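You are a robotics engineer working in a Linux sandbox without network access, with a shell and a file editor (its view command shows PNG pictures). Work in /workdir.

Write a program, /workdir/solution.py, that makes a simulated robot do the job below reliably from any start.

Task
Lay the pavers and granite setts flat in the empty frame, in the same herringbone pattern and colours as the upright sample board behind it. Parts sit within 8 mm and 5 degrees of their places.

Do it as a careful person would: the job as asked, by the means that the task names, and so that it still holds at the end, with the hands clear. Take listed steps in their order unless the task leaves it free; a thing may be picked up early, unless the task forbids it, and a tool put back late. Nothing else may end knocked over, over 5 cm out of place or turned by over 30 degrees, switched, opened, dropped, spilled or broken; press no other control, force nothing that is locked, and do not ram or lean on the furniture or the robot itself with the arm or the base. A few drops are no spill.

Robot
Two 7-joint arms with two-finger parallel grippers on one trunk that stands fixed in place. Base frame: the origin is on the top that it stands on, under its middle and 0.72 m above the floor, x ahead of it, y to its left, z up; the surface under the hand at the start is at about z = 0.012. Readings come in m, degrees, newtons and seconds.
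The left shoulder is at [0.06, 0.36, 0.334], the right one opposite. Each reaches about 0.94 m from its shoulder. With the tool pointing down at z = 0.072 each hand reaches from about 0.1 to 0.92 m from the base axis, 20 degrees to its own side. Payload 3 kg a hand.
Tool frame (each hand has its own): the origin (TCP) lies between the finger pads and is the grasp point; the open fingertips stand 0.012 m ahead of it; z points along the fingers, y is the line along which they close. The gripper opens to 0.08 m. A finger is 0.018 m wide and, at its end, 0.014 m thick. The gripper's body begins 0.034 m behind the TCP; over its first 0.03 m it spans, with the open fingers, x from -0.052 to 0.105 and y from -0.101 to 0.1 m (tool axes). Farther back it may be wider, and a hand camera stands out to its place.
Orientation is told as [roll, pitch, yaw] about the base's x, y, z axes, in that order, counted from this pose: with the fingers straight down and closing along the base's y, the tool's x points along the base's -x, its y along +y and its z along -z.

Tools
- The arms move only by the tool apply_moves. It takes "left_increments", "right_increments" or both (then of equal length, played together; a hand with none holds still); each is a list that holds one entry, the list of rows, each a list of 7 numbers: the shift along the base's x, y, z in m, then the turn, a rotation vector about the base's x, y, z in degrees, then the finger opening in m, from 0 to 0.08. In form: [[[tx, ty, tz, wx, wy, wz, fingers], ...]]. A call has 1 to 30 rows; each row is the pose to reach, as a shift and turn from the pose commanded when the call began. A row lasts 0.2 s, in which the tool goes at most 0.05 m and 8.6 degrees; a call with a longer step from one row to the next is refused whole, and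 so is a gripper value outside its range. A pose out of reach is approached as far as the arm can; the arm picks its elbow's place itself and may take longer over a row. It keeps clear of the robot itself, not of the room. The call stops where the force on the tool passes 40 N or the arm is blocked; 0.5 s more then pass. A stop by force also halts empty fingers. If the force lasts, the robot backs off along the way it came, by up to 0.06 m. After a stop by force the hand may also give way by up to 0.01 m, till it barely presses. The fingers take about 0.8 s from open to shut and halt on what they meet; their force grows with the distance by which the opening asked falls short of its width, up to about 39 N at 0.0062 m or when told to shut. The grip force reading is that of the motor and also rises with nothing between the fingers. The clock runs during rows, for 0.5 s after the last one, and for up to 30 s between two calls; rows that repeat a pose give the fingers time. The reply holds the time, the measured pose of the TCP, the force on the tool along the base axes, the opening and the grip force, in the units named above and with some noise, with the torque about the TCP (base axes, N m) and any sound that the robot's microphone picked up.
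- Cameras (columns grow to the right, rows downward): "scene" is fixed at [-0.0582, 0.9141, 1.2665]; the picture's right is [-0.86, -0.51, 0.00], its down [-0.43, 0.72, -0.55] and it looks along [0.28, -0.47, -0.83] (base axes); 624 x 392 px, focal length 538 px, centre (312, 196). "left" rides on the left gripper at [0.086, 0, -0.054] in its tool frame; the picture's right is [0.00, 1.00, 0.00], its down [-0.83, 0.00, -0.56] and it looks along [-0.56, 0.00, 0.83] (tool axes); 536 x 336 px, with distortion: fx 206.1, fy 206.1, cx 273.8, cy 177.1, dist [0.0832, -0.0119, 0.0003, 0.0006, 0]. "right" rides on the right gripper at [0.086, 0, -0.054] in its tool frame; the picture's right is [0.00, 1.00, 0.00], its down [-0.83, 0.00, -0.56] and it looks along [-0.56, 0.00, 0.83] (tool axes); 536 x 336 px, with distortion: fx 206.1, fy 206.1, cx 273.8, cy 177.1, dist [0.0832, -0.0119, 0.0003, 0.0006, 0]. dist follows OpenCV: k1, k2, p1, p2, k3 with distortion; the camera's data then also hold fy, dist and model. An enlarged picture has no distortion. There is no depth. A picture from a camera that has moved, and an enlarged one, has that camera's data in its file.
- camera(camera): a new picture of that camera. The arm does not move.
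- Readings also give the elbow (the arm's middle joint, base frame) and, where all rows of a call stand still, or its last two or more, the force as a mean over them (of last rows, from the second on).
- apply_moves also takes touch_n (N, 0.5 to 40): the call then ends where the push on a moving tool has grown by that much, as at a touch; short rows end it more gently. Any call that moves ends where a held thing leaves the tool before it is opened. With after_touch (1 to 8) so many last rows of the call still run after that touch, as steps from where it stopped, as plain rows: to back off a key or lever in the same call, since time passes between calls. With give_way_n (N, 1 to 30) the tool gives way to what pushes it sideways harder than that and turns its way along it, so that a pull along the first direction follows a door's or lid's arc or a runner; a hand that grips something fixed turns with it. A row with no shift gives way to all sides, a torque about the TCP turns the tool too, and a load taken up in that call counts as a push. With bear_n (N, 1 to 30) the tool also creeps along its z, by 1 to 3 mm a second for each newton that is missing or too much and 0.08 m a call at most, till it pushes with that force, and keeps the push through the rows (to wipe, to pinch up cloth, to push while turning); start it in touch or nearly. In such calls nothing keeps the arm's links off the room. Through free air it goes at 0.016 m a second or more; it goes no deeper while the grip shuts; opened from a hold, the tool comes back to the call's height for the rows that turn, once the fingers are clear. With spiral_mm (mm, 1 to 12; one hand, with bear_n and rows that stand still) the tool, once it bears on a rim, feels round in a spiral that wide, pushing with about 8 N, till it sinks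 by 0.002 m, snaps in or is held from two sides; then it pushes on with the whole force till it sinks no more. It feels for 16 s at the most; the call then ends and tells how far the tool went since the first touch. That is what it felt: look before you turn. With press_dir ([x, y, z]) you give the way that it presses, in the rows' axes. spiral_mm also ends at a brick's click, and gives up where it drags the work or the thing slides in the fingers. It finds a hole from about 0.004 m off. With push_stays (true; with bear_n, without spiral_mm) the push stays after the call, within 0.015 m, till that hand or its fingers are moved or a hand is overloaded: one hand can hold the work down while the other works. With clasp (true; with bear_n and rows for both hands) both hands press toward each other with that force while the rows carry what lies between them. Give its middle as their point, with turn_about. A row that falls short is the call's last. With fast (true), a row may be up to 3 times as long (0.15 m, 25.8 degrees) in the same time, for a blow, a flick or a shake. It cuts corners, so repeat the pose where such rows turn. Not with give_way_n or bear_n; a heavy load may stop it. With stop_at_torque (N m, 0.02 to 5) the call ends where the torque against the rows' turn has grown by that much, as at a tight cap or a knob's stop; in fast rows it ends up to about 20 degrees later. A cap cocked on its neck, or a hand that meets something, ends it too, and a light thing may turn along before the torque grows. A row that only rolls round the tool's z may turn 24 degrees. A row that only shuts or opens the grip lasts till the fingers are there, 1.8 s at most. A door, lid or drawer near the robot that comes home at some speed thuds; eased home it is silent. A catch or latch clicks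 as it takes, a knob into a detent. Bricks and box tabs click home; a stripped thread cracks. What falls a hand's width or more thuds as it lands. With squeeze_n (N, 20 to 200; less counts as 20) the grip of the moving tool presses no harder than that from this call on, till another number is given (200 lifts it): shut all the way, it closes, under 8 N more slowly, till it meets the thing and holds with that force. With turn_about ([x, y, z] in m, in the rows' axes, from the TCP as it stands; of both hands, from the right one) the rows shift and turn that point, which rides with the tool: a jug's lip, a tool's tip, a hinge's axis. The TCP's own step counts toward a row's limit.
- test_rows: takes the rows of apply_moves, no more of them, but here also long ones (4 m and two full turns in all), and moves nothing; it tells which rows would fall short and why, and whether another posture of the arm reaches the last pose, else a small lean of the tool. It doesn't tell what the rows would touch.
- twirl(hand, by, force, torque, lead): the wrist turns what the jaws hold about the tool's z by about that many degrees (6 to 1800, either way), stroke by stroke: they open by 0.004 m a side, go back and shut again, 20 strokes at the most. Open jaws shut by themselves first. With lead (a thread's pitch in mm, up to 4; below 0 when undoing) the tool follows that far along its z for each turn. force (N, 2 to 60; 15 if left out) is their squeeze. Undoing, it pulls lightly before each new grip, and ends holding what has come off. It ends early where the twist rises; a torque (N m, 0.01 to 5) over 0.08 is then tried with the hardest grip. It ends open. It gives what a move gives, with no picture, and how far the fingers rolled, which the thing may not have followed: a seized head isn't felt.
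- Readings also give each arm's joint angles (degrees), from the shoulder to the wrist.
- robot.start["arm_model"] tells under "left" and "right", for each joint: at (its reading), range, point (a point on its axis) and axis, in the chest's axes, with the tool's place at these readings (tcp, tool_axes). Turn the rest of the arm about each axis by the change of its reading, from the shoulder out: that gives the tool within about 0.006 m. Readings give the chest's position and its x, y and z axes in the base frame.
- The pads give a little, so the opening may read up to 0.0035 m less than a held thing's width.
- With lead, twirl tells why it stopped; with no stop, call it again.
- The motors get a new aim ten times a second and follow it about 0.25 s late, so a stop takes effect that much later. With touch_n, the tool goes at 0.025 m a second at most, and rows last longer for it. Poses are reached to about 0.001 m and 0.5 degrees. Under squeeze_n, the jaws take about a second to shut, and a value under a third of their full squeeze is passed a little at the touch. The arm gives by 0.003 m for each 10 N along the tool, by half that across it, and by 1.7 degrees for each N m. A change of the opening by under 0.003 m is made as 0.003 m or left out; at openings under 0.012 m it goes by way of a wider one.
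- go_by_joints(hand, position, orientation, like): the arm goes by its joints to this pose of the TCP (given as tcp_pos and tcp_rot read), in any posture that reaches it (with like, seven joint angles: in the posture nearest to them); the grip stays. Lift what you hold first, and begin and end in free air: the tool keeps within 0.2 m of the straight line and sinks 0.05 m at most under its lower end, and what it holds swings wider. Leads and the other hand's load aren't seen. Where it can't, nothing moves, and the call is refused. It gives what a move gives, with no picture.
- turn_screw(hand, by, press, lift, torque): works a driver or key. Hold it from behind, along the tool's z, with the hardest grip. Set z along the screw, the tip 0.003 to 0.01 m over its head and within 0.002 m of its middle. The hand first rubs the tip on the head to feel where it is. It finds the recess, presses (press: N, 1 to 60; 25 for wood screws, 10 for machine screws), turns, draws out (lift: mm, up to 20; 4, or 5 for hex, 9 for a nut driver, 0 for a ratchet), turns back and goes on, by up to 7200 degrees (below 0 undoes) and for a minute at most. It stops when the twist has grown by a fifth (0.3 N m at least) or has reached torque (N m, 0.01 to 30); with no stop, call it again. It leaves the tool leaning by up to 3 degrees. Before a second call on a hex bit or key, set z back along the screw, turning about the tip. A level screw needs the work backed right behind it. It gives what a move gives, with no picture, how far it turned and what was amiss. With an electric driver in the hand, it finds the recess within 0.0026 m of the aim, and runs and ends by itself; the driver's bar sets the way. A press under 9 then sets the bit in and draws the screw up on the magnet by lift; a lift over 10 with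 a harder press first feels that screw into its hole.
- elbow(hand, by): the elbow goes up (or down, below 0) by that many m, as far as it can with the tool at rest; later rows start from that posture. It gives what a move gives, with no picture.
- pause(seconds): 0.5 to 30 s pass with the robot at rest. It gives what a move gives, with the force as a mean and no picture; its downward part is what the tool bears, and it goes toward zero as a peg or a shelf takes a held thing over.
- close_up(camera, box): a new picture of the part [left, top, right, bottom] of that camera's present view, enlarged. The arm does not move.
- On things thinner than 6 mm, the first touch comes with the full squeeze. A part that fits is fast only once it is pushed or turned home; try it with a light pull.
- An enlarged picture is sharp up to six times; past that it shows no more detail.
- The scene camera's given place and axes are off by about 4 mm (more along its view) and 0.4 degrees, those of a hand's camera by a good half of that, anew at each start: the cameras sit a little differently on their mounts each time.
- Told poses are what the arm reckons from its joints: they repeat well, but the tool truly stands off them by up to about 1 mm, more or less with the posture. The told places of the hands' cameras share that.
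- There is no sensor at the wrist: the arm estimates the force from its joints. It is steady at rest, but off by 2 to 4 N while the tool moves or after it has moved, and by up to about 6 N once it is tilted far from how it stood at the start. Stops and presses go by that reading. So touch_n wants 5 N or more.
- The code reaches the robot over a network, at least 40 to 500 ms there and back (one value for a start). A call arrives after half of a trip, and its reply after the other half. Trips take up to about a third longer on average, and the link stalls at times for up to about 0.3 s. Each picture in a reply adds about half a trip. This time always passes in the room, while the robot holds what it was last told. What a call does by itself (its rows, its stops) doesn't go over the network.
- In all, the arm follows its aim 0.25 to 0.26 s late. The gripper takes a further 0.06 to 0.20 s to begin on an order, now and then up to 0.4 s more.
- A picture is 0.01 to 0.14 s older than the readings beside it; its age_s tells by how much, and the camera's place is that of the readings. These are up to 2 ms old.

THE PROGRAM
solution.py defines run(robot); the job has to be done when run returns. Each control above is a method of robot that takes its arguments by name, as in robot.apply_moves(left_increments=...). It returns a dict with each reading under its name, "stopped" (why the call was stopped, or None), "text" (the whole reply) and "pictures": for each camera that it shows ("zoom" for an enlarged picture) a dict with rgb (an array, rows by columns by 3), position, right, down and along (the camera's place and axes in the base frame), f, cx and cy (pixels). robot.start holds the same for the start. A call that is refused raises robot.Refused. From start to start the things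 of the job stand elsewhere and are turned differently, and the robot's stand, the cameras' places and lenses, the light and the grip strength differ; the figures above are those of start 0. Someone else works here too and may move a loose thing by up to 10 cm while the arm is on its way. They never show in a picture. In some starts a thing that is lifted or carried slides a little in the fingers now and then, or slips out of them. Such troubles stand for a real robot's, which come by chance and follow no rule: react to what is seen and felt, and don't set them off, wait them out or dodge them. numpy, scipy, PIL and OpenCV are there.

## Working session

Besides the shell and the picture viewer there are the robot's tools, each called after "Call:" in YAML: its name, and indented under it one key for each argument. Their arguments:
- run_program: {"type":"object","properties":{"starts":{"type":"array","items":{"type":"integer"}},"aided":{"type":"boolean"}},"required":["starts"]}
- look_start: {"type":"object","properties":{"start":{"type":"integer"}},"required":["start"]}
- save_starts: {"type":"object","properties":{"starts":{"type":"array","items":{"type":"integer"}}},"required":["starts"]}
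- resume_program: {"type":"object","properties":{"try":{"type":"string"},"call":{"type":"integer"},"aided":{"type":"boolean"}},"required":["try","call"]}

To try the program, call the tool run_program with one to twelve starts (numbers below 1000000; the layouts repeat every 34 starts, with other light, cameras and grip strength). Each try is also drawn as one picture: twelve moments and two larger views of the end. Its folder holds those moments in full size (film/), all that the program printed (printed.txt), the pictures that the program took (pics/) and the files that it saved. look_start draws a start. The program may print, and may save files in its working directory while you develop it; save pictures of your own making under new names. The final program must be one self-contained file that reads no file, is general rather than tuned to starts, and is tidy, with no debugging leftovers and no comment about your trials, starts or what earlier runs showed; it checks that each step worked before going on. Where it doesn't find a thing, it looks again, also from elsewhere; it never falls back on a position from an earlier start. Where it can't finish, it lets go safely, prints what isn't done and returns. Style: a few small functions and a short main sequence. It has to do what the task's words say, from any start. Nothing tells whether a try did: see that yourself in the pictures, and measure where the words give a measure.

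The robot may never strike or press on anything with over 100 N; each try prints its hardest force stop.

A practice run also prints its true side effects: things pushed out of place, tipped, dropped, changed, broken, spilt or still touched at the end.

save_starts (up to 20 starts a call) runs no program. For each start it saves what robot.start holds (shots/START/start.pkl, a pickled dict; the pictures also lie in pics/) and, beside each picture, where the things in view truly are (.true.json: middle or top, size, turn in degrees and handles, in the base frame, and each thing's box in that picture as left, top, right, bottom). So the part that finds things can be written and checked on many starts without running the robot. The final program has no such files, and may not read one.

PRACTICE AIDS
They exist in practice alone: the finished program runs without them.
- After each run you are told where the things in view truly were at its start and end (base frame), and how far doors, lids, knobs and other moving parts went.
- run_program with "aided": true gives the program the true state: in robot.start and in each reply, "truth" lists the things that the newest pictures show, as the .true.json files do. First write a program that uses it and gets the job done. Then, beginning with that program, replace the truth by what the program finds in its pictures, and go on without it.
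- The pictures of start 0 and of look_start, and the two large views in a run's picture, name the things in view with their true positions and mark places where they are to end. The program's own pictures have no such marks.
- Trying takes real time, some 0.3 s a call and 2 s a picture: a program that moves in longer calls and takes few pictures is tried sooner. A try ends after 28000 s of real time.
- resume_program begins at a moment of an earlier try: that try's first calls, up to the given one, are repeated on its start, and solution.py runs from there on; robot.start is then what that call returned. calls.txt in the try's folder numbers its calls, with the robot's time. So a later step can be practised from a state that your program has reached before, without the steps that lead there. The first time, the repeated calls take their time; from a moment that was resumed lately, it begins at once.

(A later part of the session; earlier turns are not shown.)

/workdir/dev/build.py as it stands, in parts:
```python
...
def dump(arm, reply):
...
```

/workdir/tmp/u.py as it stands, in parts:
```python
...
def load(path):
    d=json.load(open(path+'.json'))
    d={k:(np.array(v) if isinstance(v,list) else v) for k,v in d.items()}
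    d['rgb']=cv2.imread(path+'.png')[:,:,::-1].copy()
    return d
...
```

```bash
cd /workdir && cat dev/p2_arm.py dev/p3_site.py
```

```text
# ---------------------------------------------------------------- moving

class Arm:
    def __init__(self, robot, name):
        self.robot, self.name, self.side = robot, name, 1 if name == "left" else -1
        self.mount, self.frame_pose = np.zeros(6), None
        self.home = at(0.36, 0.6 * self.side, 0.35)
        self.read(robot.start)
        self.aim, self.opening = self.pose, self.width

    def unwound(self, pose):
        """The pose with its yaw in the range that this wrist can turn through."""
        middle = -60 * self.side
        return np.r_[pose[:5], (pose[5] - middle + 180) % 360 - 180 + middle]

    def read(self, reply):
        self.pose = self.unwound(np.r_[reply[self.name + "_tcp_pos"], reply[self.name + "_tcp_rot"]])
        self.width = reply[self.name + "_width"]

    def path(self, poses, stride, swing):
        poses, path = [self.aim, *map(self.unwound, poses)], []
        for a, b in zip(poses, poses[1:]):
            count = max(np.linalg.norm((b - a)[:3]) / stride, np.linalg.norm((b - a)[3:]) / swing)
            path += list(np.linspace(a, b, int(count) + 2)[1:])
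        return path

    def rows(self, path):
        rows = [np.r_[(pose - self.aim)[:3], (turn(pose) * turn(self.aim).inv()).as_rotvec(degrees=True), self.opening]
                for pose in path]
        return {self.name + "_increments": [np.array(rows).tolist()]}

    def reaches(self, *poses):
        return "fall short" not in self.robot.test_rows(**self.rows(self.path(poses, 2, 80)))["text"]

    def move(self, *poses, opening=None, stride=0.04, **options):
        """Goes through the poses and tells whether the hand arrived."""
        self.opening = self.opening if opening is None else opening
        path = self.path(poses, stride, 7.5)
        for first in range(0, len(path), 22):
            leg = path[first:first + 22]
            reply = self.robot.apply_moves(**self.rows(leg + leg[-1:]), **options)
            self.read(reply)
            log(" ", self.name, "to", leg[-1], self.opening, "err", (self.pose - leg[-1]) * MM, "w", self.width, reply[self.name + "_contact_force"], reply["stopped"], reply["clock"])  #D
            miss = (abs(self.pose - leg[-1]) / (0.0012, 0.0012, 0.0012, 1, 1, 1)).max()
            self.aim = self.pose if reply["stopped"] or miss > 1 else leg[-1]
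            if reply["stopped"] or miss > 7:
                return False
        return True

    def rest(self):
        """Takes up the home pose with the elbow in its usual place."""
        self.read(self.robot.go_by_joints(hand=self.name, position=self.home[:3].tolist(), orientation=[0, 0, 0],
                                          like=[-35, -35, 0, 145, 0, 70, 0]))
        self.aim = self.home

    def holds(self):
        return self.opening == 0 and self.width > 0.02

    def look(self):
        reply = self.robot.close_up(camera=self.name, box=[0, 0, 536, 336])
        TRUTH[:] = reply.get("truth") or []; dump(self, reply); log("  picture", len(SHOTS) - 1)  #D
        return View(reply["pictures"]["zoom"], self.mount, fingers(self.pose, self.width, 0.004))


# ---------------------------------------------------------------- what is known of the table

def read_board(view, frame):
    """Finds the sample behind the frame. Gives its pose and the places in the frame, or None."""
    cells = lattice(np.arange(GRID[0]) - (GRID[0] - 1) / 2, np.arange(GRID[1]) - (GRID[1] - 1) / 2, [0]) * CELL
    patch = lattice(*[np.linspace(-0.0235, 0.0235, 7)] * 2, [0])

    def shares(pose):
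        colours = view.sample(view.project(placed(pose, cells[:, None] + patch)))
        return np.array([looks_like(kind, colours).mean(1) for kind in SIZES])

    def joint(a, b):
        """How dark a line runs between two cells."""
        across = (b - a) / CELL
        strip = (a + b) / 2 + lattice(np.linspace(-0.01, 0.01, 21), np.linspace(-0.015, 0.015, 9)) @ [across, across[[1, 0, 2]]]
        light = view.sample(view.project(placed(board, strip)))[:, 0].reshape(21, 9).mean(1)
        return np.median(light) - light.min()

    near = np.arange(-0.04, 0.041, 0.004)
    board = max((compose(frame.pose, BOARD + at(*shift)) for shift in lattice(near, 2 * near)),
                key=lambda pose: shares(pose).max(0).sum())
    log("board", relative(frame.pose, board), np.sort(shares(board).max(0))[:6], np.sort(np.sort(shares(board), 0)[1])[-3:])  #D
    if shares(board).max(0).min() < 0.4:
        return None
    kinds = np.array(list(SIZES))[shares(board).argmax(0)]
    places = [Box("grey", SIZES["grey"], at(*cell[:2], BED + THICK / 2)) for cell in cells[kinds == "grey"]]
    for kind in ("red", "beige"):
        odd = np.round((cells - cells[0]).sum(1) / CELL) % 2 == 1
        first, second = cells[(kinds == kind) & odd], cells[(kinds == kind) & ~odd]
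        cost = np.array([[joint(a, b) if np.linalg.norm(a - b) < 1.1 * CELL else 100 for b in second] for a in first])
        if len(first) != len(second) or cost[linear_sum_assignment(cost)].sum() >= 100:
            return None
        for a, b in zip(first, second[linear_sum_assignment(cost)[1]]):
            places.append(Box(kind, SIZES[kind], at(*(a + b)[:2] / 2, BED + THICK / 2, yaw=90 * np.isclose(a[0], b[0]))))
    log("".join(k[0] for k in kinds[::-1]))  #D
    return board, places


def offset(part, pose):
    """The part's pose in the axes of another pose, with its yaw taken the nearest way round."""
    off, period = relative(pose, part.pose), 90 if part.size[0] == part.size[1] else 180
    off[5] = (off[5] + period / 2) % period - period / 2
    return off


def clearance(points, boxes):
    return min([box.distance(points).min() for box in boxes], default=1.0)


def confirm(part, view, blockers, spread=FLAT):
    """Fits the part to the picture and tells whether its edges and its colour are there."""
    agree = fit(part, [view], spread, blockers, (0.004, 0.002))
    top = part.points((6, 4, 2), 0.8)[1::2]
    top = top[view.sees(top, blockers)]
    tint = looks_like(part.kind, view.sample(view.project(top))).mean() if len(top) else 0
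    part.score = f'{agree:.2f},{tint:.2f}'  #D
    return agree > 0.55 and tint > 0.6


class Site:
    def __init__(self, frame, board, places):
        self.frame, self.places, self.parts = frame, places, []
        SITE[:] = [self]  #D
        face = compose(board, at(0.037, 0, -0.025))
        self.board = [Box("board", (0.29, 0.396, 0.05), face),
                      Box("board", (0.2, 0.4, 0.05), compose(frame.pose, at(*relative(frame.pose, board)[:2] + [0.025, 0], 0.025)))]

    def obstacles(self, without=None):
        return self.board + self.frame.rims() + [part for part in self.parts if part is not without]

    def goal(self, place):
        """Where a part is put: a little toward the far left corner, to leave room for the last ones."""
        return compose(self.frame.pose, place.pose * SNUG + SNUG_SHIFT)

    def filler(self, place):
        """The part that sits in this place, if any."""
        pose = compose(self.frame.pose, place.pose)
        for part in self.parts:
            off = offset(part, pose)
            if part.kind == place.kind and np.linalg.norm(off[:3]) < 0.006 and abs(off[3:]).max() < 3.5:
                return part
        return None

    def empty(self):
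        return [place for place in self.places if not self.filler(place)]

    def loose(self):
        laid = [self.filler(place) for place in self.places]
        return [part for part in self.parts if part not in laid]

    def due(self):
        """The empty places that have no other empty one on their far or left side."""
        def follows(place, other):
            touching = np.ptp(place.points(), axis=0)[:2] / 2 + np.ptp(other.points(), axis=0)[:2] / 2
            return (abs((other.pose - place.pose)[:2] - 0.006 * np.eye(2)) < touching).all(1).any()

        empty = self.empty()
        return [place for place in empty if not any(follows(place, other) for other in empty if other is not place)]

    def framed(self, point):
        return (abs(local(self.frame.pose, point)[:2]) < OPENING / 2).all()

    def register(self, arm, view, blockers=()):
        """Moves the frame, and what lies in it, to where this hand sees it from here."""
        inside = {part: relative(self.frame.pose, part.pose) for part in self.parts if self.framed(part.pose[:3])}
        self.frame.pose = arm.frame_pose
        q = \
        fit(self.frame, [view], (0.0006, 0.0006, 0, 0, 0, 0.15), [*self.obstacles(), *blockers], (0.0025, 0.0015))
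        log("  register", relative(arm.frame_pose, self.frame.pose) * MM, round(q, 2), len(trace(view, self.frame.pose, self.frame.edges(), [*self.obstacles(), *blockers], 0.001)[0]))  #D
        for part, pose in inside.items():
            part.pose = compose(self.frame.pose, pose)

    def observe(self, view, centre, reach):
        """Checks the known parts around centre against the picture and adds the ones that are new."""
        def in_sight(part):
            seen = view.sees(part.points()[1::2], self.obstacles(part)).mean() > 0.75
            return seen and abs(part.pose[:2] - centre[:2]).max() < reach

        for part in [part for part in self.parts if in_sight(part)]:
            before = part.pose  #D
            if not confirm(part, view, self.obstacles(part)):
                self.parts.remove(part)
                log("  lost", part.kind, before, part.score)  #D
            else: log("  kept", part.kind, part.pose, part.score, (part.pose - before)[[0, 1, 5]] * [1e3, 1e3, 1], true_error(part))  #D
        levels = (0, BED) if np.linalg.norm((centre - self.frame.pose[:3])[:2]) < reach + 0.2 else (0,)
        for level in levels:
            for score, kind, pose in rectangles(view, np.r_[centre[:2], level + THICK], reach, SIZES):
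                part = Box(kind, SIZES[kind], pose - at(z=THICK / 2))
                if (self.framed(pose[:3]) == (level == BED) and in_sight(part)
                        and clearance(part.points(share=0.7), self.obstacles()) > 0):
                    if score > 0.5 and confirm(part, view, self.obstacles()):
                        self.parts.append(part)
                        log("  new", part.kind, part.pose, round(score, 2), part.score, true_error(part))  #D
                    else: log("  no", part.kind, part.pose, round(score, 2), getattr(part, "score", ""), true_error(part))  #D


def true_error(part):  #D
    best = [(np.r_[(part.pose[:3] - t["centre"]) * 1e3, offset(part, at(yaw=t["yaw"]))[5]], t["tilt"]) for t in TRUTH if "tilt" in t and np.linalg.norm(np.array(t["centre"]) - part.pose[:3]) < 0.03]  #D
    return f"TRUE {np.round(best[0][0], 1)} t{best[0][1]}" if best else ""  #D
```

```bash
cd /workdir && cat dev/p4_steps.py dev/p5_main.py dev/build.py; ls runs tmp
```

```text
# ---------------------------------------------------------------- planning

Grip = namedtuple("Grip", "cost hand opening part_in_hand")


def body_points(hand):
    body = Box("body", (0.157, 0.202, 0.03), compose(hand, at(-0.0265, 0, 0.049)))
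    return np.concatenate([box.points((9, 11, 2)) for box in [body, *fingers(hand, 0.06)[1::2]]])


def finger_gaps(hand, half_width, obstacles):
    """How far from the part each finger should come down, to stay between it and its neighbours."""
    steps, gaps = np.arange(0.0005, 0.0245, 0.0005), []
    for side in (1, -1):
        points = placed(hand, lattice(side * (half_width + steps), np.linspace(-0.011, 0.011, 9), [-TIP, 0])[:, [1, 0, 2]])
        blocked = np.any([box.distance(points).reshape(len(steps), -1).min(1) < 0.0005 for box in obstacles], 0)
        gaps.append(((steps[blocked].min() if blocked.any() else steps[-1]) - 0.014) / 2)
    return np.array(gaps)


def grips(site, part):
    """The ways to take a part by its top edges that leave the hand clear of all else."""
    square = part.size[0] == part.size[1]
    obstacles = [box for box in site.obstacles(part) if box.distance(part.pose[:3]) < 0.2 or box.kind == "board"]
    found = []
    for yaw, shift, tilt in lattice(range(0, 360, 90 if square else 180), (0, -1, 1, -2, 2), (0, -15, 15, 30, 38)):
        along = shift * (0.005 if square else 0.012)
        on_part = at(along, 0, part.size[2] / 2 - DEPTH + TIP * np.cos(np.radians(tilt)), pitch=tilt)
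        hand = compose(compose(part.pose, at(yaw=yaw)), on_part)
        gaps, room = finger_gaps(hand, part.size[1] / 2, obstacles), clearance(body_points(hand), obstacles)
        if gaps.min() >= 0.001 and room > 0.003:
            cost = ((0.005 - gaps.min()) / 0.002) ** 2 + 0.2 * shift ** 2 + abs(tilt) / 10 + (room < 0.012)
            found.append(Grip(cost, compose(hand, at(y=(gaps[0] - gaps[1]) / 2)), part.size[1] + gaps.sum(),
                              relative(on_part, at())))
    return found


def holding_pose(part_pose, part_in_hand):
    return compose(part_pose, relative(part_in_hand, at()))


def backed(hand, distance=0.085):
    return compose(hand, at(z=distance))


def route(site, start, goal):
    """Waypoints to the goal along the lane between the robot and the board."""
    lane = site.frame.pose[0] + np.array([-0.05, 0.05])
    return [np.r_[np.clip(pose[0], *lane), pose[1:]] for pose in (start, goal)] + [goal]


def over(site, hand, part_in_hand):
    """The hand's pose raised so that the held part clears all that lies about."""
    top = max([BED + THICK] + [part.points()[:, 2].max() for part in site.parts])
    return hand + at(z=top + 0.018 + THICK / 2 - compose(hand, part_in_hand)[2])


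def park(site, arm):
    if abs(arm.aim - arm.home).max() > 0.01:
        arm.move(*route(site, arm.aim, arm.home), opening=0.08)
        arm.rest()


def choose(site, arms, moves):
    """The easiest of the moves (part, pose) that a hand can make: (arm, part, grip, pose as the hand holds it)."""
    options, ways = [], {part: grips(site, part) for part, _ in moves}
    for (part, pose), arm in itertools.product(moves, arms):
        span = np.linalg.norm(part.pose[:2] - (0.06, 0.36 * arm.side))
        for grip in ways[part] if span < 0.9 else []:
            twist = abs(arm.unwound(grip.hand)[5] + 60 * arm.side) / 120
            options.append((grip.cost + 4 * abs(span - 0.5) + twist ** 2 + np.random.exponential(0.01 + part.failures),
                            arm, part, grip, pose))
    for _, arm, part, grip, pose in sorted(options, key=lambda option: option[0]):
        for other in arms:
            if other is not arm:
                park(site, other)
        there = [*route(site, arm.aim, backed(grip.hand)), grip.hand, backed(grip.hand)]
        if not arm.reaches(*there):
            continue
        ends = [compose(pose, at(yaw=yaw)) for yaw in range(0, 360, 90 if part.size[0] == part.size[1] else 180)]
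        for end in sorted(ends, key=lambda end: abs(end[5] + 30 * arm.side)):
            hand = holding_pose(end, grip.part_in_hand)
            if (clearance(body_points(hand + at(z=DEPTH)), site.obstacles(part)) > 0.003
                    and arm.reaches(*there, *route(site, there[-1], backed(hand)), hand)):
                log("CHOOSE", arm.name, part.kind, part.pose, "grip", grip.part_in_hand, round(grip.opening, 4), round(grip.cost, 2), "to", end)  #D
                return arm, part, grip, end
    return None


# ---------------------------------------------------------------- steps

def take(site, arm, part, grip):
    """Looks at the part from close by, grips it and lifts it. Gives its pose in the hand, or None."""
    arm.move(*route(site, arm.aim, backed(grip.hand)), opening=0.06)
    site.observe(arm.look(), part.pose[:3], 0.11)
    part.failures += 1
    same = [g for g in grips(site, part) if abs(relative(grip.hand, g.hand)[3:]).max() < 6] if part in site.parts else []
    if not same:
        return None
    grip = min(same, key=lambda g: g.cost + 50 * np.linalg.norm((g.hand - grip.hand)[:3]))
    if arm.move(backed(grip.hand, 0.017), opening=grip.opening) and arm.move(grip.hand, stride=0.003, touch_n=8):
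        arm.move(grip.hand, opening=0)
        if abs(arm.width - part.size[1]) < 0.004:
            site.parts.remove(part)
            arm.move(backed(grip.hand, 0.03), over(site, backed(grip.hand, 0.05), grip.part_in_hand))
            return grip.part_in_hand
        arm.move(arm.aim, opening=grip.opening)
    arm.move(backed(grip.hand))
    return None


def sense_held(site, arm, part, part_in_hand):
    """Measures the frame and the held part in one picture. Gives the part's pose in the hand, or None."""
    view, expected = arm.look(), compose(arm.pose, part_in_hand)
    part.pose = expected
    agree, slid = fit(part, [view], HELD, site.obstacles(), (0.002, 0.0015)), False
    log("  held", round(agree, 2), relative(expected, part.pose) * MM, true_error(part))  #D
    best = (agree + 0.15, part.pose)
    for shift, sink, pitch in lattice((0, -0.008, 0.008, -0.016, 0.016), (0, -0.004), (0, -10, 10)) if agree < 0.7 else []:
        part.pose = compose(expected, at(shift, 0, sink, pitch=pitch))
        best = max(best, (fit(part, [view], SLID, site.obstacles(), (0.004, 0.002)), part.pose), key=lambda b: b[0])
    part.pose = best[1]
    if agree < 0.7: log("  SLID?", round(best[0], 2), relative(expected, part.pose) * MM, true_error(part))  #D
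    site.register(arm, view, [part])
    return relative(arm.pose, part.pose)


def roomiest(box, obstacles, limit):
    """The small level shift that takes the box farthest from its neighbours."""
    points = box.points((15, 8, 2))
    near = [other for other in obstacles if other.distance(points).min() < 0.012]
    shifts = lattice(*[np.linspace(-limit, limit, 7)] * 2, [0])
    return at(*min(shifts, key=lambda s: s @ s + sum(np.exp(-o.distance(points + s).min() / 0.001) for o in near)))


def lower(site, arm, part, part_in_hand, pose):
    """Lowers the part beside its neighbours and slides it up to them, as deep as the fingers allow."""
    hand, box = holding_pose(pose, part_in_hand), Box(part.kind, part.size, pose)
    tips = np.concatenate([tip.points((7, 7, 2)) for width in (0.05, 0.06) for tip in fingers(hand, width)[::2]])
    rise = next((z for z in np.arange(0.001, 0.03, 0.0005) if clearance(tips + [0, 0, z], site.obstacles()) > 0.0015), 0.03)
    wide, narrow = roomiest(box, site.parts, 0.0035), roomiest(box, site.obstacles(), 0.0015)
    above_rim, low = at(z=max(RIM_TOP + 0.003 - BED, rise)), at(z=rise)
    log("  lower", wide[:2] * 1e3, narrow[:2] * 1e3, rise)  #D
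    return (arm.move(over(site, hand, part_in_hand) + wide, hand + wide + at(z=THICK + 0.005)) and
            arm.move(hand + wide + above_rim, hand + narrow + above_rim, hand + narrow + low, hand + low,
                     stride=0.0035, touch_n=9))


def slip_pictures(site, arm):  #D
    p = arm.aim.copy()  #D
    for q in (at(*p[:2], 0.17), at(*p[:2], 0.17, yaw=-90 * arm.side)):  #D
        q[0] = min(q[0], 0.5); arm.move(q, opening=0.08); arm.look()  #D
        log("SLIPTRUTH", [(t["name"], t["centre"], t["yaw"], t["tilt"]) for t in TRUTH if "tilt" in t and np.linalg.norm(np.array(t["centre"][:2]) - p[:2]) < 0.13 and (t["tilt"] or all(np.linalg.norm(b.pose[:3] - t["centre"]) > 0.01 for b in site.parts))])  #D


def put(site, arm, part, part_in_hand, pose):
    """Carries the held part to the pose and lets go once it is seen to be in place."""
    on_frame = relative(site.frame.pose, pose)
    for attempt in range(4):
        goal = over(site, holding_pose(pose, part_in_hand), part_in_hand)
        arm.move(*(route(site, arm.aim, goal) if attempt == 0 else [over(site, arm.aim, part_in_hand)]))
        if not arm.holds():
            break
        part_in_hand = sense_held(site, arm, part, part_in_hand)
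        pose = compose(site.frame.pose, on_frame)
        if lower(site, arm, part, part_in_hand, pose) and arm.holds():
            sense_held(site, arm, part, part_in_hand)
            off = offset(part, compose(site.frame.pose, on_frame))
            log("  low off", off * MM)  #D
            if np.linalg.norm(off[:2]) < 0.003 and abs(off[3:]).max() < 3:
                break
    if arm.holds():
        arm.move(arm.aim, opening=arm.width + 0.008)
        site.parts.append(Box(part.kind, part.size, pose))
    else: log("SLIPPED", arm.pose); slip_pictures(site, arm)  #D
    arm.move(np.r_[arm.aim[:2], 0.13, arm.aim[3:]])
    view = arm.look()
    site.register(arm, view)
    site.observe(view, arm.pose[:3], 0.09)
    log("PUT", part.kind, offset(site.parts[-1], compose(site.frame.pose, on_frame)) * MM, "left", len(site.empty()))  #D


def survey(site, arms, lean=0):
    """Looks over the table on both sides of the frame and in front of it."""
    x, y = site.frame.pose[:2]
    for arm, other in (arms, arms[::-1]):
        park(site, other)
        for dx, dy, pitch in ((0.1, 0.36, 10), (-0.02, 0.36, 25), (-0.02, 0.08, 35)):
            pose = at(x + dx, y + dy * arm.side, 0.27, pitch=pitch, yaw=-lean * arm.side)
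            arm.move(*route(site, arm.aim, pose), opening=0.08)
            view = arm.look()
            site.observe(view, view.eye() - view.axes[2] * view.eye()[2] / view.axes[2, 2], 0.24)
    log("SURVEY", [(k, sum(p.kind == k for p in site.parts)) for k in SIZES])  #D


def find_frame(arm):
    for y, yaw in ((0, 0), (0.15, 0), (-0.15, 0), (0, 45)):
        arm.move(at(0.42, y, 0.33, pitch=15, yaw=-yaw * arm.side))
        view = arm.look()
        for _, _, pose in rectangles(view, np.array([0.42, y, BED]), 0.25, {"bed": OPENING})[:3]:
            frame = Frame(at(*pose[:2], yaw=(pose[5] + 90) % 180 - 90))
            agree = fit(frame, [view], (0.01, 0.01, 0.01, 0, 0, 5), frame.rims(), (0.012, 0.006, 0.003), frame.edges(True))
            log("frame", frame.pose, agree)  #D
            if agree > 0.6:
                return Frame(frame.pose * (1, 1, 0, 0, 0, 1))
    return None


def calibrate(arm, frame):
    """Finds how the camera sits on this hand, from views of the empty frame."""
    views = []
    for x, y, z, yaw in ((-0.04, 0, 0.2, 0), (-0.04, 0, 0.11, 0), (0, 0.06, 0.13, -90), (0, -0.07, 0.18, 45)):
        arm.move(at(*frame.pose[:2] + (x, y * arm.side), z, yaw=yaw * arm.side))
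        views.append(arm.look())
    spread = np.array([0.001, 0.001, 0.0025, 0.002, 0.002, 0.002])
    fit(frame, views, FLAT, frame.rims(), (0.012, 0.006, 0.003), frame.edges(True), spread)
    agree = fit(frame, views, FLAT, frame.rims(), (0.003, 0.002), None, spread / 3)
    arm.frame_pose = frame.pose
    log("calibrated", arm.name, frame.pose, arm.mount * 1e3, agree)  #D
    return agree > 0.7


def set_up(arms):
    """Finds the frame, calibrates both cameras and reads the sample. Gives the site, or None."""
    for arm in arms:
        arm.move(np.r_[arm.aim[0] - 0.03, arm.aim[1], 0.37, 0, 0, 0])
    for arm in arms:
        arm.rest()
    frame, sample = find_frame(arms[0]), None
    for arm in arms if frame else []:
        if not any(calibrate(arm, frame) for _ in range(3)):
            return None
        for y in (0, 0.08, -0.08):
            if not sample:
                arm.move(at(*frame.pose[:2] + (0.05, y), 0.32, pitch=-32))
                sample = read_board(arm.look(), frame)
        arm.move(np.r_[arm.aim[:2], arm.home[2:]], arm.home)
        arm.rest()
    return Site(frame, *sample) if sample else None


def run(robot):
    arms = [Arm(robot, "right"), Arm(robot, "left")]
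    site = set_up(arms)
    survey(site, arms)
    surveys = 0
    for _ in range(40):
        if not site.empty():
            break
        moves = [(part, site.goal(place)) for place in site.due() for part in site.loose() if part.kind == place.kind]
        choice = choose(site, arms, moves)
        if not choice:
            log("NO CHOICE", [(p.kind, p.pose) for p in site.loose()], [p.kind for p in site.due()])  #D
            surveys += 1
            if surveys > 1:
                break
            survey(site, arms, 30)
            continue
        arm, part, grip, pose = choice
        part_in_hand = take(site, arm, part, grip)
        if part_in_hand is not None:
            put(site, arm, part, part_in_hand, pose)
    for arm in arms:
        park(site, arm)
    print("left:", len(site.empty()))
    robot.camera(camera="scene")  #D
import sys,glob,re
final='final' in sys.argv
extra=[a for a in sys.argv[1:] if a.endswith('.py')]
files=sorted(glob.glob('/workdir/dev/p[0-9]_*.py'))
if extra: files=[f for f in files if not f.endswith('_main.py')]+extra
src=''.join(open(f).read() for f in files)
DBG='''
np.set_printoptions(precision=4, suppress=True, linewidth=200)
TRUTH, SHOTS, MM, _LOG = [], [], np.array([1e3, 1e3, 1e3, 1, 1, 1]), []
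SITE, HELDP = [], []
def dump(arm, reply):
    import pickle, sys
    s = SITE[0] if SITE else None
    fr = sys._getframe(2)
    d = dict(hand=arm.name, pose=arm.pose, width=arm.width, mount=arm.mount.copy(), truth=list(TRUTH), by=fr.f_code.co_name, frame_pose=arm.frame_pose,
             parts=[(p.kind, p.size, p.pose) for p in s.parts] if s else [], board=[(p.kind, p.size, p.pose) for p in s.board] if s else [],
             in_hand=fr.f_locals.get("part_in_hand"), kind=getattr(fr.f_locals.get("part"), "kind", None))
    SHOTS.append(d)
    with open("dump.pkl", "ab") as f: pickle.dump(d, f)
def log(*a):
    if not _LOG: _LOG.append(open("log.txt", "w"))
    print(*[np.array2string(x, precision=4 if abs(x).max(initial=0) < 1e9 else 1, separator=" ", formatter={"float_kind": lambda v: f"{round(v, 4):.4g}"}) if isinstance(x, np.ndarray) else x for x in a], file=_LOG[0], flush=True)
'''
if final:
    src=''.join(l for l in src.splitlines(True) if not l.rstrip().endswith('#D'))
else:
    src=src.replace('\nLONG, WIDE',DBG+'\nLONG, WIDE',1)
open('/workdir/solution.py','w').write(src)
print(len(src.splitlines()),'lines')
runs:
002_start1
003_start0
004_start0
004_start1
004_start10
004_start11
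004_start2
004_start3
004_start4
004_start5
004_start6
004_start7
004_start8
004_start9
005_start0
006_start0
007_start0
008_start0
009_start1
009_start10
009_start11
009_start12
009_start2
009_start3
009_start4
009_start5
009_start6
009_start7
009_start8
009_start9

tmp:
a.py
b.py
det.npy
lay.py
m1.png
m2.png
mk.py
mont.py
t1.py
t2.py
t3.py
t4.py
t5.py
u.py
vis.py
```

```bash
cd /workdir && for s in 1 2 3; do echo == $s; grep -E "CHOOSE|held|SLID|low off|PUT|SLIP|lost|NO CH|SURVEY|force|block" runs/009_start$s/log.txt | cut -c1-220 | head -60; done
```

```text
== 1
== 2
SURVEY [('red', 6), ('beige', 5), ('grey', 6)]
CHOOSE left grey [0.2451 -0.0974 0.015 0 0 18.14] grip [0 0 -0.0195 0 0 0] 0.06 0.0 to [0.5033 0.3067 0.027 0 0 0.1137]
  held 0.7 [-0.0958 -0.1163 -0.0029 0 -0.0078 0.005] 
  held 0.7 [0.3614 0.1309 0.0137 0 -0.0018 -0.0433] 
  low off [0.011 -0.3549 0.8109 0.1 -0.0095 -0.1467]
PUT grey [0.2371 0.31 -0 0 0 -0.168] left 16
CHOOSE right beige [0.5386 -0.3043 0.015 0 0 38.71] grip [0 0 -0.0195 0 0 0] 0.06 0.0 to [0.4269 0.3066 0.027 0 0 0.1345]
  held 0.54 [-0.0763 0.6788 0.0204 0 -0.0146 -0.1489] TRUE [ 0.4  0.4 -0.5  0.2] t0
  SLID? 1.0 [-0.0854 1.087 0.7729 0 -1.618 -0.0463] TRUE [0.4 0.8 0.3 0.3] t0
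  held 0.85 [-0.3698 0.0672 -0.0152 -0 0.0053 -0.0363] TRUE [0.1 0.6 0.8 0.1] t1
  low off [-0.4723 -0.1757 1.76 -0.2009 -0.213 0.1692]
PUT beige [-0.6497 0.1805 -0 0 0 0.2592] left 15
CHOOSE left beige [0.4709 0.6007 0.015 0 0 -18.33] grip [0 0 -0.0195 0 0 0] 0.06 0.0 to [0.4768 0.2549 0.027 0 0 -0.0103]
CHOOSE right beige [0.5423 -0.2053 0.015 0 0 -0.2978] grip [0 0 -0.0195 0 0 0] 0.06 0.0 to [0.4768 0.2549 0.027 0 0 -0.0103]
  held 0.42 [0.2736 0.032 0.0184 -0 -0.0138 0.0028] TRUE [-0.1  0.3 -0.2 -0.2] t0
  SLID? 1.0 [-8.927 0.7725 2.654 0.0019 -5.105 -0.011] TRUE [-9.3  1.   2.5 -0.2] t0
  right to [0.4874 0.2542 0.0565 -0.0009 5.105 0.0246] 0 err [3.662 -3.469 7.415 0.0009 -0.505 -0.3246] w 0.0496 [-1.0, 1.9, -2.8] stopped in row 8 (right hand): the force on the tool changed by as much as was asked; the
  held 0.62 [-0.478 0.0596 -0.0173 -0 0.0009 0.0187] TRUE [-9.1  0.3  3.  -0.3] t4
  SLID? 1.0 [0.3401 0.2256 0.4205 0.0071 -1.927 -0.0405] TRUE [-8.3  0.4  3.4 -0.4] t4
  right to [0.4874 0.2539 0.0567 -0.0064 7.032 0.0601] 0 err [-0.0227 -0.8476 3.882 -0.2936 -0.4322 -0.2601] w 0.0496 [1.0, -0.7, -2.8] stopped in row 11 (right hand): the force on the tool changed by as much as was aske
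  held 0.67 [0.5673 0.0029 0.0318 -0 -0.0101 0.0079] TRUE [-8.4  0.6  5.1 -0.2] t1
  SLID? 1.0 [2.795 -0.0713 -3.204 0 -3.123 0.0274] TRUE [-6.1  0.5  1.9 -0.2] t1
  held 0.5 [0.7044 0.063 0.0127 0 -0.0065 -0.0333] TRUE [-6.5  0.5  2.3 -0. ] t1
  SLID? 1.0 [1.92 -0.1371 -0.5945 -0 -2.669 0.0125] TRUE [-5.3  0.3  1.7  0. ] t1
  low off [1.938 0.3574 14.67 -0.0936 -3.224 0.0406]
  held 0.33 [0.2473 -0.0233 0.0022 -0 -0.0032 0.0084] TRUE [-6.6  0.3  2.1  0.2] t1
  SLID? 1.0 [1.463 0.0568 -1.023 0 -2.462 -0.0288] TRUE [-5.4  0.4  1.1  0.2] t1
  held 0.5 [0.8295 0.2381 -0.0033 0 -0.003 -0.0327] TRUE [-5.8  1.5  1.3 -0.5] t1
  SLID? 0.83 [0.4837 -0.3071 -3.705 0 2.288 0.0749] TRUE [-6.1  0.9 -2.4 -0.4] t1
  low off [0.1596 0.0227 10.59 -0.2907 1.971 -0.3906]
  lost beige [0.4771 0.255 0.027 0 0 0.077] 0.50,1.00
PUT beige [-52.1 52.19 -0 0 0 0.0824] left 15
CHOOSE left beige [0.4713 0.6005 0.015 0 0 -18.45] grip [0 0 -0.0195 0 0 0] 0.06 0.0 to [0.477 0.255 0.027 0 0 0.0411]
  lost beige [0.4713 0.6005 0.015 0 0 -18.45] 0.08,0.79
CHOOSE right beige [0.5387 -0.1233 0.015 0 0 -9.893] grip [0 0 -0.0195 0 0 0] 0.06 0.0 to [0.477 0.255 0.027 0 0 0.0411]
  held 0.85 [0.424 0.5553 0.0016 0 -0.0214 -0.1198] TRUE [ 0.1  0.8  0.  -0.2] t0
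  right to [0.4767 0.2544 0.056 0 0.0214 0.1298] 0 err [1.24 -2.677 27.8 -0 0.0786 -0.1298] w 0.0496 [0.4, 0.5, -0.6] stopped in row 4 (right hand): the force on the tool changed by as much as was asked; the commanded po
  held 0.23 [1.211 0.0118 -0.0018 -0 -0.001 -0.0511] TRUE [-0.6  0.1  0.4 -0.2] t8
  SLID? 0.9 [0.9662 0.4393 0.0922 -0 -8.359 0.004] TRUE [-0.9  0.5  0.5 -0.1] t8
  right to [0.4783 0.2539 0.0569 0.017 8.38 0.1218] 0 err [1.017 -3.533 27.1 0.083 0.02 0.2782] w 0.0496 [-0.4, 0.6, -1.8] stopped in row 3 (right hand): the force on the tool changed by as much as was asked; the command
  held 0.44 [-2.088 -0.0391 -0.0056 0 -0.0016 -0.0057] TRUE [-3.8  0.4  0.2  0.3] t8
  SLID? 0.75 [0.754 -0.0449 -2.657 0.0007 -4.192 -0.0038] TRUE [-1.   0.4 -2.5  0.3] t8
  right to [0.4793 0.254 0.0574 0.0254 12.57 0.1247] 0 err [1.06 -4.076 26.75 -0.0254 -0.172 -0.2247] w 0.0496 [0.7, 1.5, -1.2] stopped in row 3 (right hand): the force on the tool changed by as much as was asked; the co
  held 0.57 [-0.0313 -0.339 -0.0019 -0 -0.0018 -0.0123] TRUE [-3.   0.3 -2.1 -0.2] t8
  SLID? 0.83 [-4.596 -0.0529 -1.89 0 -2.068 0.0626] TRUE [-7.5  0.6 -4.  -0.1] t8
  right to [0.4851 0.254 0.0576 0.0276 14.64 0.0548] 0 err [1.365 -3.114 27.53 -0.2276 0.1604 0.1452] w 0.0496 [-0.6, -0.8, -1.1] stopped in row 3 (right hand): the force on the tool changed by as much as was asked; the 
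  lost beige [0.4768 0.255 0.027 0 0 0.1129] 0.50,0.92
PUT beige [-51.98 52.25 -0 0 0 -0.0919] left 15
NO CHOICE [('red', array([  0.4093,  -0.0974,   0.015 ,   0.    ,   0.    , -33.2339])), ('red', array([  0.3681,  -0.2085,   0.015 ,   0.    ,   0.    , -17.8765])), ('red', array([  0.3613,  -0.3116,   0.015 ,   0.    
SURVEY [('red', 6), ('beige', 3), ('grey', 6)]
CHOOSE left beige [0.3887 0.5995 0.015 0 0 -16.78] grip [0 0 -0.0195 0 0 0] 0.06 0.0 to [0.4768 0.255 0.027 0 0 0.1129]
  held 0.69 [0.7119 0.4113 0.0055 -0 -0.0121 -0.1926] TRUE [ 1.4  0.4 -0.3 -0.2] t0
  SLID? 0.89 [-8.773 0.5787 2.875 0.009 -5.012 -0.0517] TRUE [-8.1  0.5  2.6 -0. ] t0
  left to [0.4884 0.2545 0.0563 -0.0045 5.012 0.1837] 0 err [5.602 -3.131 28.61 0.0045 -0.0118 0.3163] w 0.0496 [1.5, -0.1, -2.1] stopped in row 2 (left hand): the force on the tool changed by as much as was asked; the c
  held 0.22 [0.4174 -0.0401 -0.0013 -0 -0.0006 -0.0241] TRUE [-9.4  0.9  3.3 -0.6] t9
  SLID? 0.88 [-6.411 -0.2659 -5.315 -0 -6.649 0.1369] TRUE [-16.3   0.6  -2.   -0.4] t9
  left to [0.4972 0.2548 0.0575 -0.0147 11.66 0.0646] 0 err [4.281 -4.202 28.45 -0.1853 0.1387 -0.1646] w 0.0496 [-0.3, -0.6, -1.1] stopped in row 2 (left hand): the force on the tool changed by as much as was asked; the
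  held 0.38 [-1.896 -0.1004 -0.0063 0 -0.0005 0.0406] TRUE [-19.6   0.4  -1.1   0.1] t8
  SLID? 0.83 [18.63 0.2531 1.443 0 -8.068 -0.0934] TRUE [ 0.9  0.7  0.3 -0. ] t8
  left to [0.4813 0.2545 0.0579 -0.0137 19.73 0.1457] 0 err [3.713 -3.394 25.21 0.0137 0.171 -0.2457] w 0.0496 [1.7, -1.5, -1.3] stopped in row 2 (left hand): the force on the tool changed by as much as was asked; the co
== 3
SURVEY [('red', 6), ('beige', 5), ('grey', 6)]
CHOOSE left grey [0.2169 -0.0905 0.015 0 0 -10.81] grip [0 0 -0.0195 0 0 0] 0.06 0.0 to [0.5028 0.207 0.027 0 0 0.0222]
  lost grey [0.2169 -0.0905 0.015 0 0 -10.81] 0.36,0.58
CHOOSE right grey [0.2361 0.0824 0.015 0 0 11.7] grip [0 0 -0.0195 0 0 0] 0.06 0.0 to [0.5028 0.207 0.027 0 0 0.0222]
  held 0.5 [0.0274 -0.1992 0.003 -0 0.0079 0.0205] TRUE [ 0.  -0.1 -0.3  0.2] t0
  SLID? 1.0 [-0.064 -0.1887 -0.0926 -0 1.263 0.0411] TRUE [-0.1 -0.1 -0.4  0.2] t0
  held 1.0 [0.0795 0.0377 0.0222 0 -0.0049 -0.0429] TRUE [ 0.4 -0.1 -0.2  0.2] t1
  low off [1.125 -0.28 0.8324 -0.2009 0.1577 0.1325]
PUT grey [-0.693 0.7387 -0 0 0 0.0913] left 16
CHOOSE right beige [0.562 -0.4233 0.015 0 0 11.83] grip [0 0 -0.0195 0 0 0] 0.06 0.0 to [0.4253 0.2056 0.027 0 0 0.0006]
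  held 0.75 [-1.116 0.4416 -0.0192 0 -0.0013 -0.0679] TRUE [-2.   0.3  3.5 -0.3] t1
  right to [0.4267 0.2051 0.0475 0 0.0013 0.0863] 0 err [-0.7638 -1.347 2.781 -0.1 0.0987 -0.2863] w 0.0497 [0.8, 1.3, -2.3] stopped in row 14 (right hand): the force on the tool changed by as much as was asked; the comm
  held 0.42 [0.1337 0.8185 -0.0278 0 -0.0021 -0.0657] TRUE [-2.3  1.2  4.1 -0.3] t0
  SLID? 1.0 [-5.796 0.1372 0.271 0.001 -9.399 -0.0058] TRUE [-8.2  0.6  4.4 -0.3] t0
  right to [0.435 0.205 0.0459 0.0112 9.401 0.1018] 0 err [-5.002 1.384 16.54 0.1888 -0.2008 -0.1018] w 0.0497 [-0.4, 1.8, -1.6] stopped in row 8 (right hand): the force on the tool changed by as much as was asked; the c
  right to [0.43 0.2064 0.0929 0.2 9.2 0] 0 err [-0.1 -0.3 -0.1935 -0.2 0.3 -0.1] w 0.0273 [0.5, -0.3, -0.9] stopped in row 2 (right hand): the held thing left the tool; the commanded pose is now the measured one 172.2
  held 0.33 [-0.4533 0.0976 0.0036 -0 0.0005 -0.0262] 
  SLID? 0.83 [-5.397 0.1793 -0.3273 0.0144 -24.12 -0.0804] 
  right to [0.4467 0.2049 0.0428 0.0698 33.52 0.1719] 0 err [-3.048 1.145 14.18 0.0302 -0.1198 0.1281] w 0.0 [0.7, -0.7, 5.4] stopped in row 7 (right hand): the force on the tool changed by as much as was asked; the comm
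SLIPPED [0.4436 0.2062 0.083 0.1 33.3 0.3]
SLIPTRUTH [('beige paver', [0.422, 0.202, 0.027], -4.0, 0)]
SLIPTRUTH [('beige paver', [0.422, 0.202, 0.027], -4.0, 0)]
PUT beige [-4.11 -4.389 -0 0 0 -3.941] left 16
CHOOSE right beige [0.5397 -0.195 0.015 0 0 0.8478] grip [0 0 -0.0195 0 0 0] 0.0595 0.06 to [0.4256 0.2057 0.027 0 0 0.004]
  held 0.62 [0.7752 0.0982 -0.0095 -0 -0.0146 -0.0391] TRUE [-0.8  0.5 -0.7 -0. ] t0
  SLID? 1.0 [1.522 -0.2149 -0.4827 -0 -0.7475 -0.0068] TRUE [-0.1  0.2 -1.2 -0. ] t0
  right to [0.4243 0.2058 0.056 0.0001 0.7475 0.0249] 0 err [-3.783 1.198 20.5 0.0999 -0.0475 -0.1249] w 0.0497 [-0.7, 1.0, -1.0] stopped in row 5 (right hand): the force on the tool changed by as much as was asked; the 
  held 0.92 [-0.5831 0.3351 0.0095 0 -0.022 -0.1081] TRUE [-0.5  0.2 -0.6 -0.1] t0
  right to [0.4245 0.2055 0.056 0.0001 0.7694 0.1108] 0 err [-3.492 1.135 20.31 0.0999 -0.0694 -0.2108] w 0.0497 [-0.6, 1.3, -3.1] stopped in row 5 (right hand): the force on the tool changed by as much as was asked; the
  held 0.62 [0.1668 -0.0458 -0.0038 -0 -0.0178 0.0094] TRUE [-0.9  0.4 -0.4 -0.1] t0
  SLID? 1.0 [-4.232 0.6626 -1.983 0.0094 -11.39 -0.0543] TRUE [-5.3  1.1 -2.4 -0.2] t0
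  right to [0.4334 0.2048 0.0573 0.0247 12.16 0.1883] 0 err [-4.079 0.9878 19.76 -0.3247 0.1371 0.3117] w 0.0497 [-0.2, 0.7, 1.1] stopped in row 5 (right hand): the force on the tool changed by as much as was asked; the 
  held 0.33 [1.18 -0.1228 -0.0095 -0 0.0025 0.0575] TRUE [-6.2  0.4 -1.1 -0.6] t0
  SLID? 1.0 [6.073 -1.247 0.8155 -0 0.1204 0.0479] TRUE [-1.3 -0.7 -0.3 -0.6] t0
  right to [0.4266 0.2061 0.0575 0.0244 12.04 0.2116] 0 err [-3.811 0.8414 19.47 0.1756 0.3576 -0.2116] w 0.0497 [0.8, 1.5, -3.2] stopped in row 3 (right hand): the force on the tool changed by as much as was asked; the 
  lost grey [0.5037 0.2056 0.027 0 0 0.4876] 0.60,0.50
  lost beige [0.4258 0.2056 0.027 0 0 0.0309] 0.50,0.00
PUT beige [-5.172 -4.329 0 0 0 -2.836] left 16
CHOOSE right grey [0.2299 0.1666 0.015 0 0 -27.16] grip [0 0 -0.0195 0 0 0] 0.06 0.0 to [0.5027 0.2056 0.027 0 0 0.0309]
  held 0.7 [-0.6299 -0.027 0.0043 0 -0.0081 0.0282] TRUE [-0.5 -0.2 -0.6  0.1] t0
  right to [0.5029 0.2056 0.0475 -0 0.0081 -0.0307] 0 err [4.774 2.99 29 -0.1 -0.1081 0.1307] w 0.0494 [-0.5, 0.1, -1.8] stopped in row 4 (right hand): the force on the tool changed by as much as was asked; the commanded
  held 0.7 [0.0008 -0.0511 0.0008 0 -0.0083 0.0304] TRUE [-0.9 -0.1  0.   0.2] t0
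  right to [0.5027 0.2057 0.0475 -0 0.0164 -0.0603] 0 err [3.307 2.738 29.01 0 -0.2164 -0.3397] w 0.0494 [-1.0, 1.5, -1.7] stopped in row 5 (right hand): the force on the tool changed by as much as was asked; the command
  held 0.7 [-0.5251 0.1322 -0.0066 0 -0.0066 0.0207] TRUE [-1.5 -0.   0.2 -0.3] t0
  right to [0.5033 0.2055 0.0475 -0 0.023 -0.086] 0 err [3.759 2.477 29 0 0.077 0.086] w 0.0494 [0.5, 0.9, -4.1] stopped in row 5 (right hand): the force on the tool changed by as much as was asked; the commanded pose no
  held 0.6 [-0.3203 0.0048 0.0018 0 -0.0075 0.0216] TRUE [-1.3 -0.5 -0.2  0.1] t0
  SLID? 1.0 [1.517 0.0033 -1.007 0 -1.492 0.0673] TRUE [ 0.5 -0.5 -1.2  0.1] t0
  right to [0.5024 0.2055 0.0485 -0.0038 1.515 -0.1518] 0 err [2.978 2.078 28.29 0.1038 -0.2154 0.1518] w 0.0494 [1.0, 0.1, -1.6] stopped in row 5 (right hand): the force on the tool changed by as much as was asked; the 
PUT grey [0.6158 1.059 0 0 0 0.2051] left 15
CHOOSE right beige [0.5615 -0.305 0.015 0 0 -19.23] grip [0 0 -0.0195 0 0 0] 0.06 0.0 to [0.4767 0.154 0.027 0 0 0.0405]
  held 0.62 [0.0397 -0.1598 -0.002 -0 -0.0118 -0.0677] TRUE [-1.2  0.1  0.3 -0.4] t0
  SLID? 1.0 [-7.278 0.0956 1.568 0.0021 -6.79 -0.012] TRUE [-8.5  0.4  1.9 -0.3] t0
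  right to [0.4856 0.1539 0.0569 -0.0007 6.79 -0.0003] 0 err [-0.0749 -2.981 27.95 0.5007 0.0102 -0.0997] w 0.0497 [0.4, 0.1, -0.5] stopped in row 2 (right hand): the force on the tool changed by as much as was asked; th
  held 1.0 [-0.08 0.1486 -0.0187 0 0.0098 -0.0338] TRUE [-8.1  0.5  2.8 -0.1] t7
  right to [0.4861 0.1537 0.057 -0.0007 6.78 0.034] 0 err [0.494 -3.938 28.03 0.2007 -0.18 -0.234] w 0.0497 [-0.4, -0.3, -0.6] stopped in row 3 (right hand): the force on the tool changed by as much as was asked; the com
  held 1.0 [0.0499 0.0303 0.0445 -0 -0.0066 0.0045] TRUE [-8.   0.5  2.2 -0.2] t7
  right to [0.4861 0.1537 0.0569 -0.0007 6.787 0.0339] 0 err [1.183 -2.612 27.58 0.8007 -0.0866 0.6661] w 0.0497 [0.9, 0.3, -1.5] stopped in row 3 (right hand): the force on the tool changed by as much as was asked; the 
  held 0.67 [0.183 -0.183 0.0024 0 0.0045 0.0436] TRUE [-8.6  0.2  2.5 -0.4] t7
  SLID? 1.0 [-0.8954 -0.7238 0.6844 0 1.854 0.0947] TRUE [-9.6 -0.3  3.1 -0.3] t7
  right to [0.4866 0.1544 0.0566 0.0011 4.932 -0.0331] 0 err [-0.4333 -2.349 28.14 0.5989 0.0677 0.0331] w 0.0497 [1.3, 1.7, -0.2] stopped in row 3 (right hand): the force on the tool changed by as much as was asked; thegrep: runs/009_start1/log.txt: No such file or directory
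```

```bash
cd /workdir && cat tmp/u.py; ls runs/009_start2 runs/009_start1 | head -40; ls runs/009_start2/pics | head -8; python3 - <<'E'
import pickle
f=open('runs/009_start2/dump.pkl','rb')
D=[]
while True:
    try: D.append(pickle.load(f))
    except EOFError: break
print(len(D)); print([d['by'] for d in D]); print(D[20]['truth'][:3]); print({k:v for k,v in D[20].items() if k not in('truth','parts')})
E
```

```text
import cv2,numpy as np,json,glob,os
def load(path):
    d=json.load(open(path+'.json'))
    d={k:(np.array(v) if isinstance(v,list) else v) for k,v in d.items()}
    d['rgb']=cv2.imread(path+'.png')[:,:,::-1].copy()
    return d
def proj(p,X):
    R=np.array([p['right'],p['down'],p['along']])
    c=(X-p['position'])@R.T
    x,y=c[...,0]/c[...,2],c[...,1]/c[...,2]
    if 'dist' in p:
        k1,k2,p1,p2,k3=p['dist']; r2=x*x+y*y
        g=1+k1*r2+k2*r2**2+k3*r2**3
        x,y=x*g+2*p1*x*y+p2*(r2+2*x*x),y*g+p1*(r2+2*y*y)+2*p2*x*y
    return np.stack([p['f']*x+p['cx'],p.get('fy',p['f'])*y+p['cy']],-1)
def rect(p,z,x0,x1,y0,y1,s=0.0005):
    xs=np.arange(x1,x0,-s); ys=np.arange(y1,y0,-s)
    X=np.stack(np.broadcast_arrays(xs[:,None],ys[None,:],z),-1)
    uv=proj(p,X).astype(np.float32)-0.5
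    return cv2.remap(p['rgb'],uv[...,0],uv[...,1],cv2.INTER_CUBIC)
runs/009_start1:
film
film.png
pics
printed.txt
solution.py

runs/009_start2:
calls.txt
dump.pkl
film
film.png
log.txt
pics
printed.txt
solution.py
000_left.json
000_left.png
000_right.json
000_right.png
000_scene.json
000_scene.png
008_zoom.json
008_zoom.png
52
['find_frame', 'calibrate', 'calibrate', 'calibrate', 'calibrate', 'set_up', 'calibrate', 'calibrate', 'calibrate', 'calibrate', 'survey', 'survey', 'survey', 'survey', 'survey', 'survey', 'take', 'sense_held', 'sense_held', 'put', 'take', 'sense_held', 'sense_held', 'put', 'take', 'take', 'sense_held', 'sense_held', 'sense_held', 'sense_held', 'sense_held', 'sense_held', 'put', 'take', 'take', 'sense_held', 'sense_held', 'sense_held', 'sense_held', 'put', 'survey', 'survey', 'survey', 'survey', 'survey', 'survey', 'take', 'sense_held', 'sense_held', 'sense_held', 'sense_held', 'put']
[{'name': 'granite sett', 'centre': [0.226, 0.186, 0.015], 'size': [0.05, 0.05, 0.03], 'yaw': -93.0, 'tilt': 0, 'foot_top_z': [0.0, 0.03]}, {'name': 'beige paver', 'centre': [0.539, -0.306, 0.015], 'size': [0.102, 0.05, 0.03], 'yaw': 39.0, 'tilt': 0, 'foot_top_z': [0.0, 0.03]}, {'name': 'beige paver', 'centre': [0.54, -0.124, 0.015], 'size': [0.102, 0.05, 0.03], 'yaw': -10.0, 'tilt': 0, 'foot_top_z': [0.0, 0.03]}]
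{'hand': 'right', 'pose': array([ 0.5387, -0.3044,  0.1189, -0.1   ,  0.1   , 38.4   ]), 'width': 0.0599, 'mount': array([-2.96335296e-05,  1.01858237e-03,  2.14080306e-03, -5.35553734e-03,
        3.35132795e-04, -3.10064143e-04]), 'by': 'take', 'frame_pose': array([ 0.42444065,  0.1503249 ,  0.        ,  0.        ,  0.        ,
       -0.0291442 ]), 'board': [('board', array([0.29 , 0.396, 0.05 ]), array([ 7.22141739e-01,  1.50173471e-01,  1.52969215e-01,  3.10601043e-18,
       -5.50000000e+01, -2.91442018e-02])), ('board', array([0.2 , 0.4 , 0.05]), array([0.70544057, 0.15024427, 0.025     , 0.        , 0.        ,
       0.11365319]))], 'in_hand': None, 'kind': 'beige'}
```

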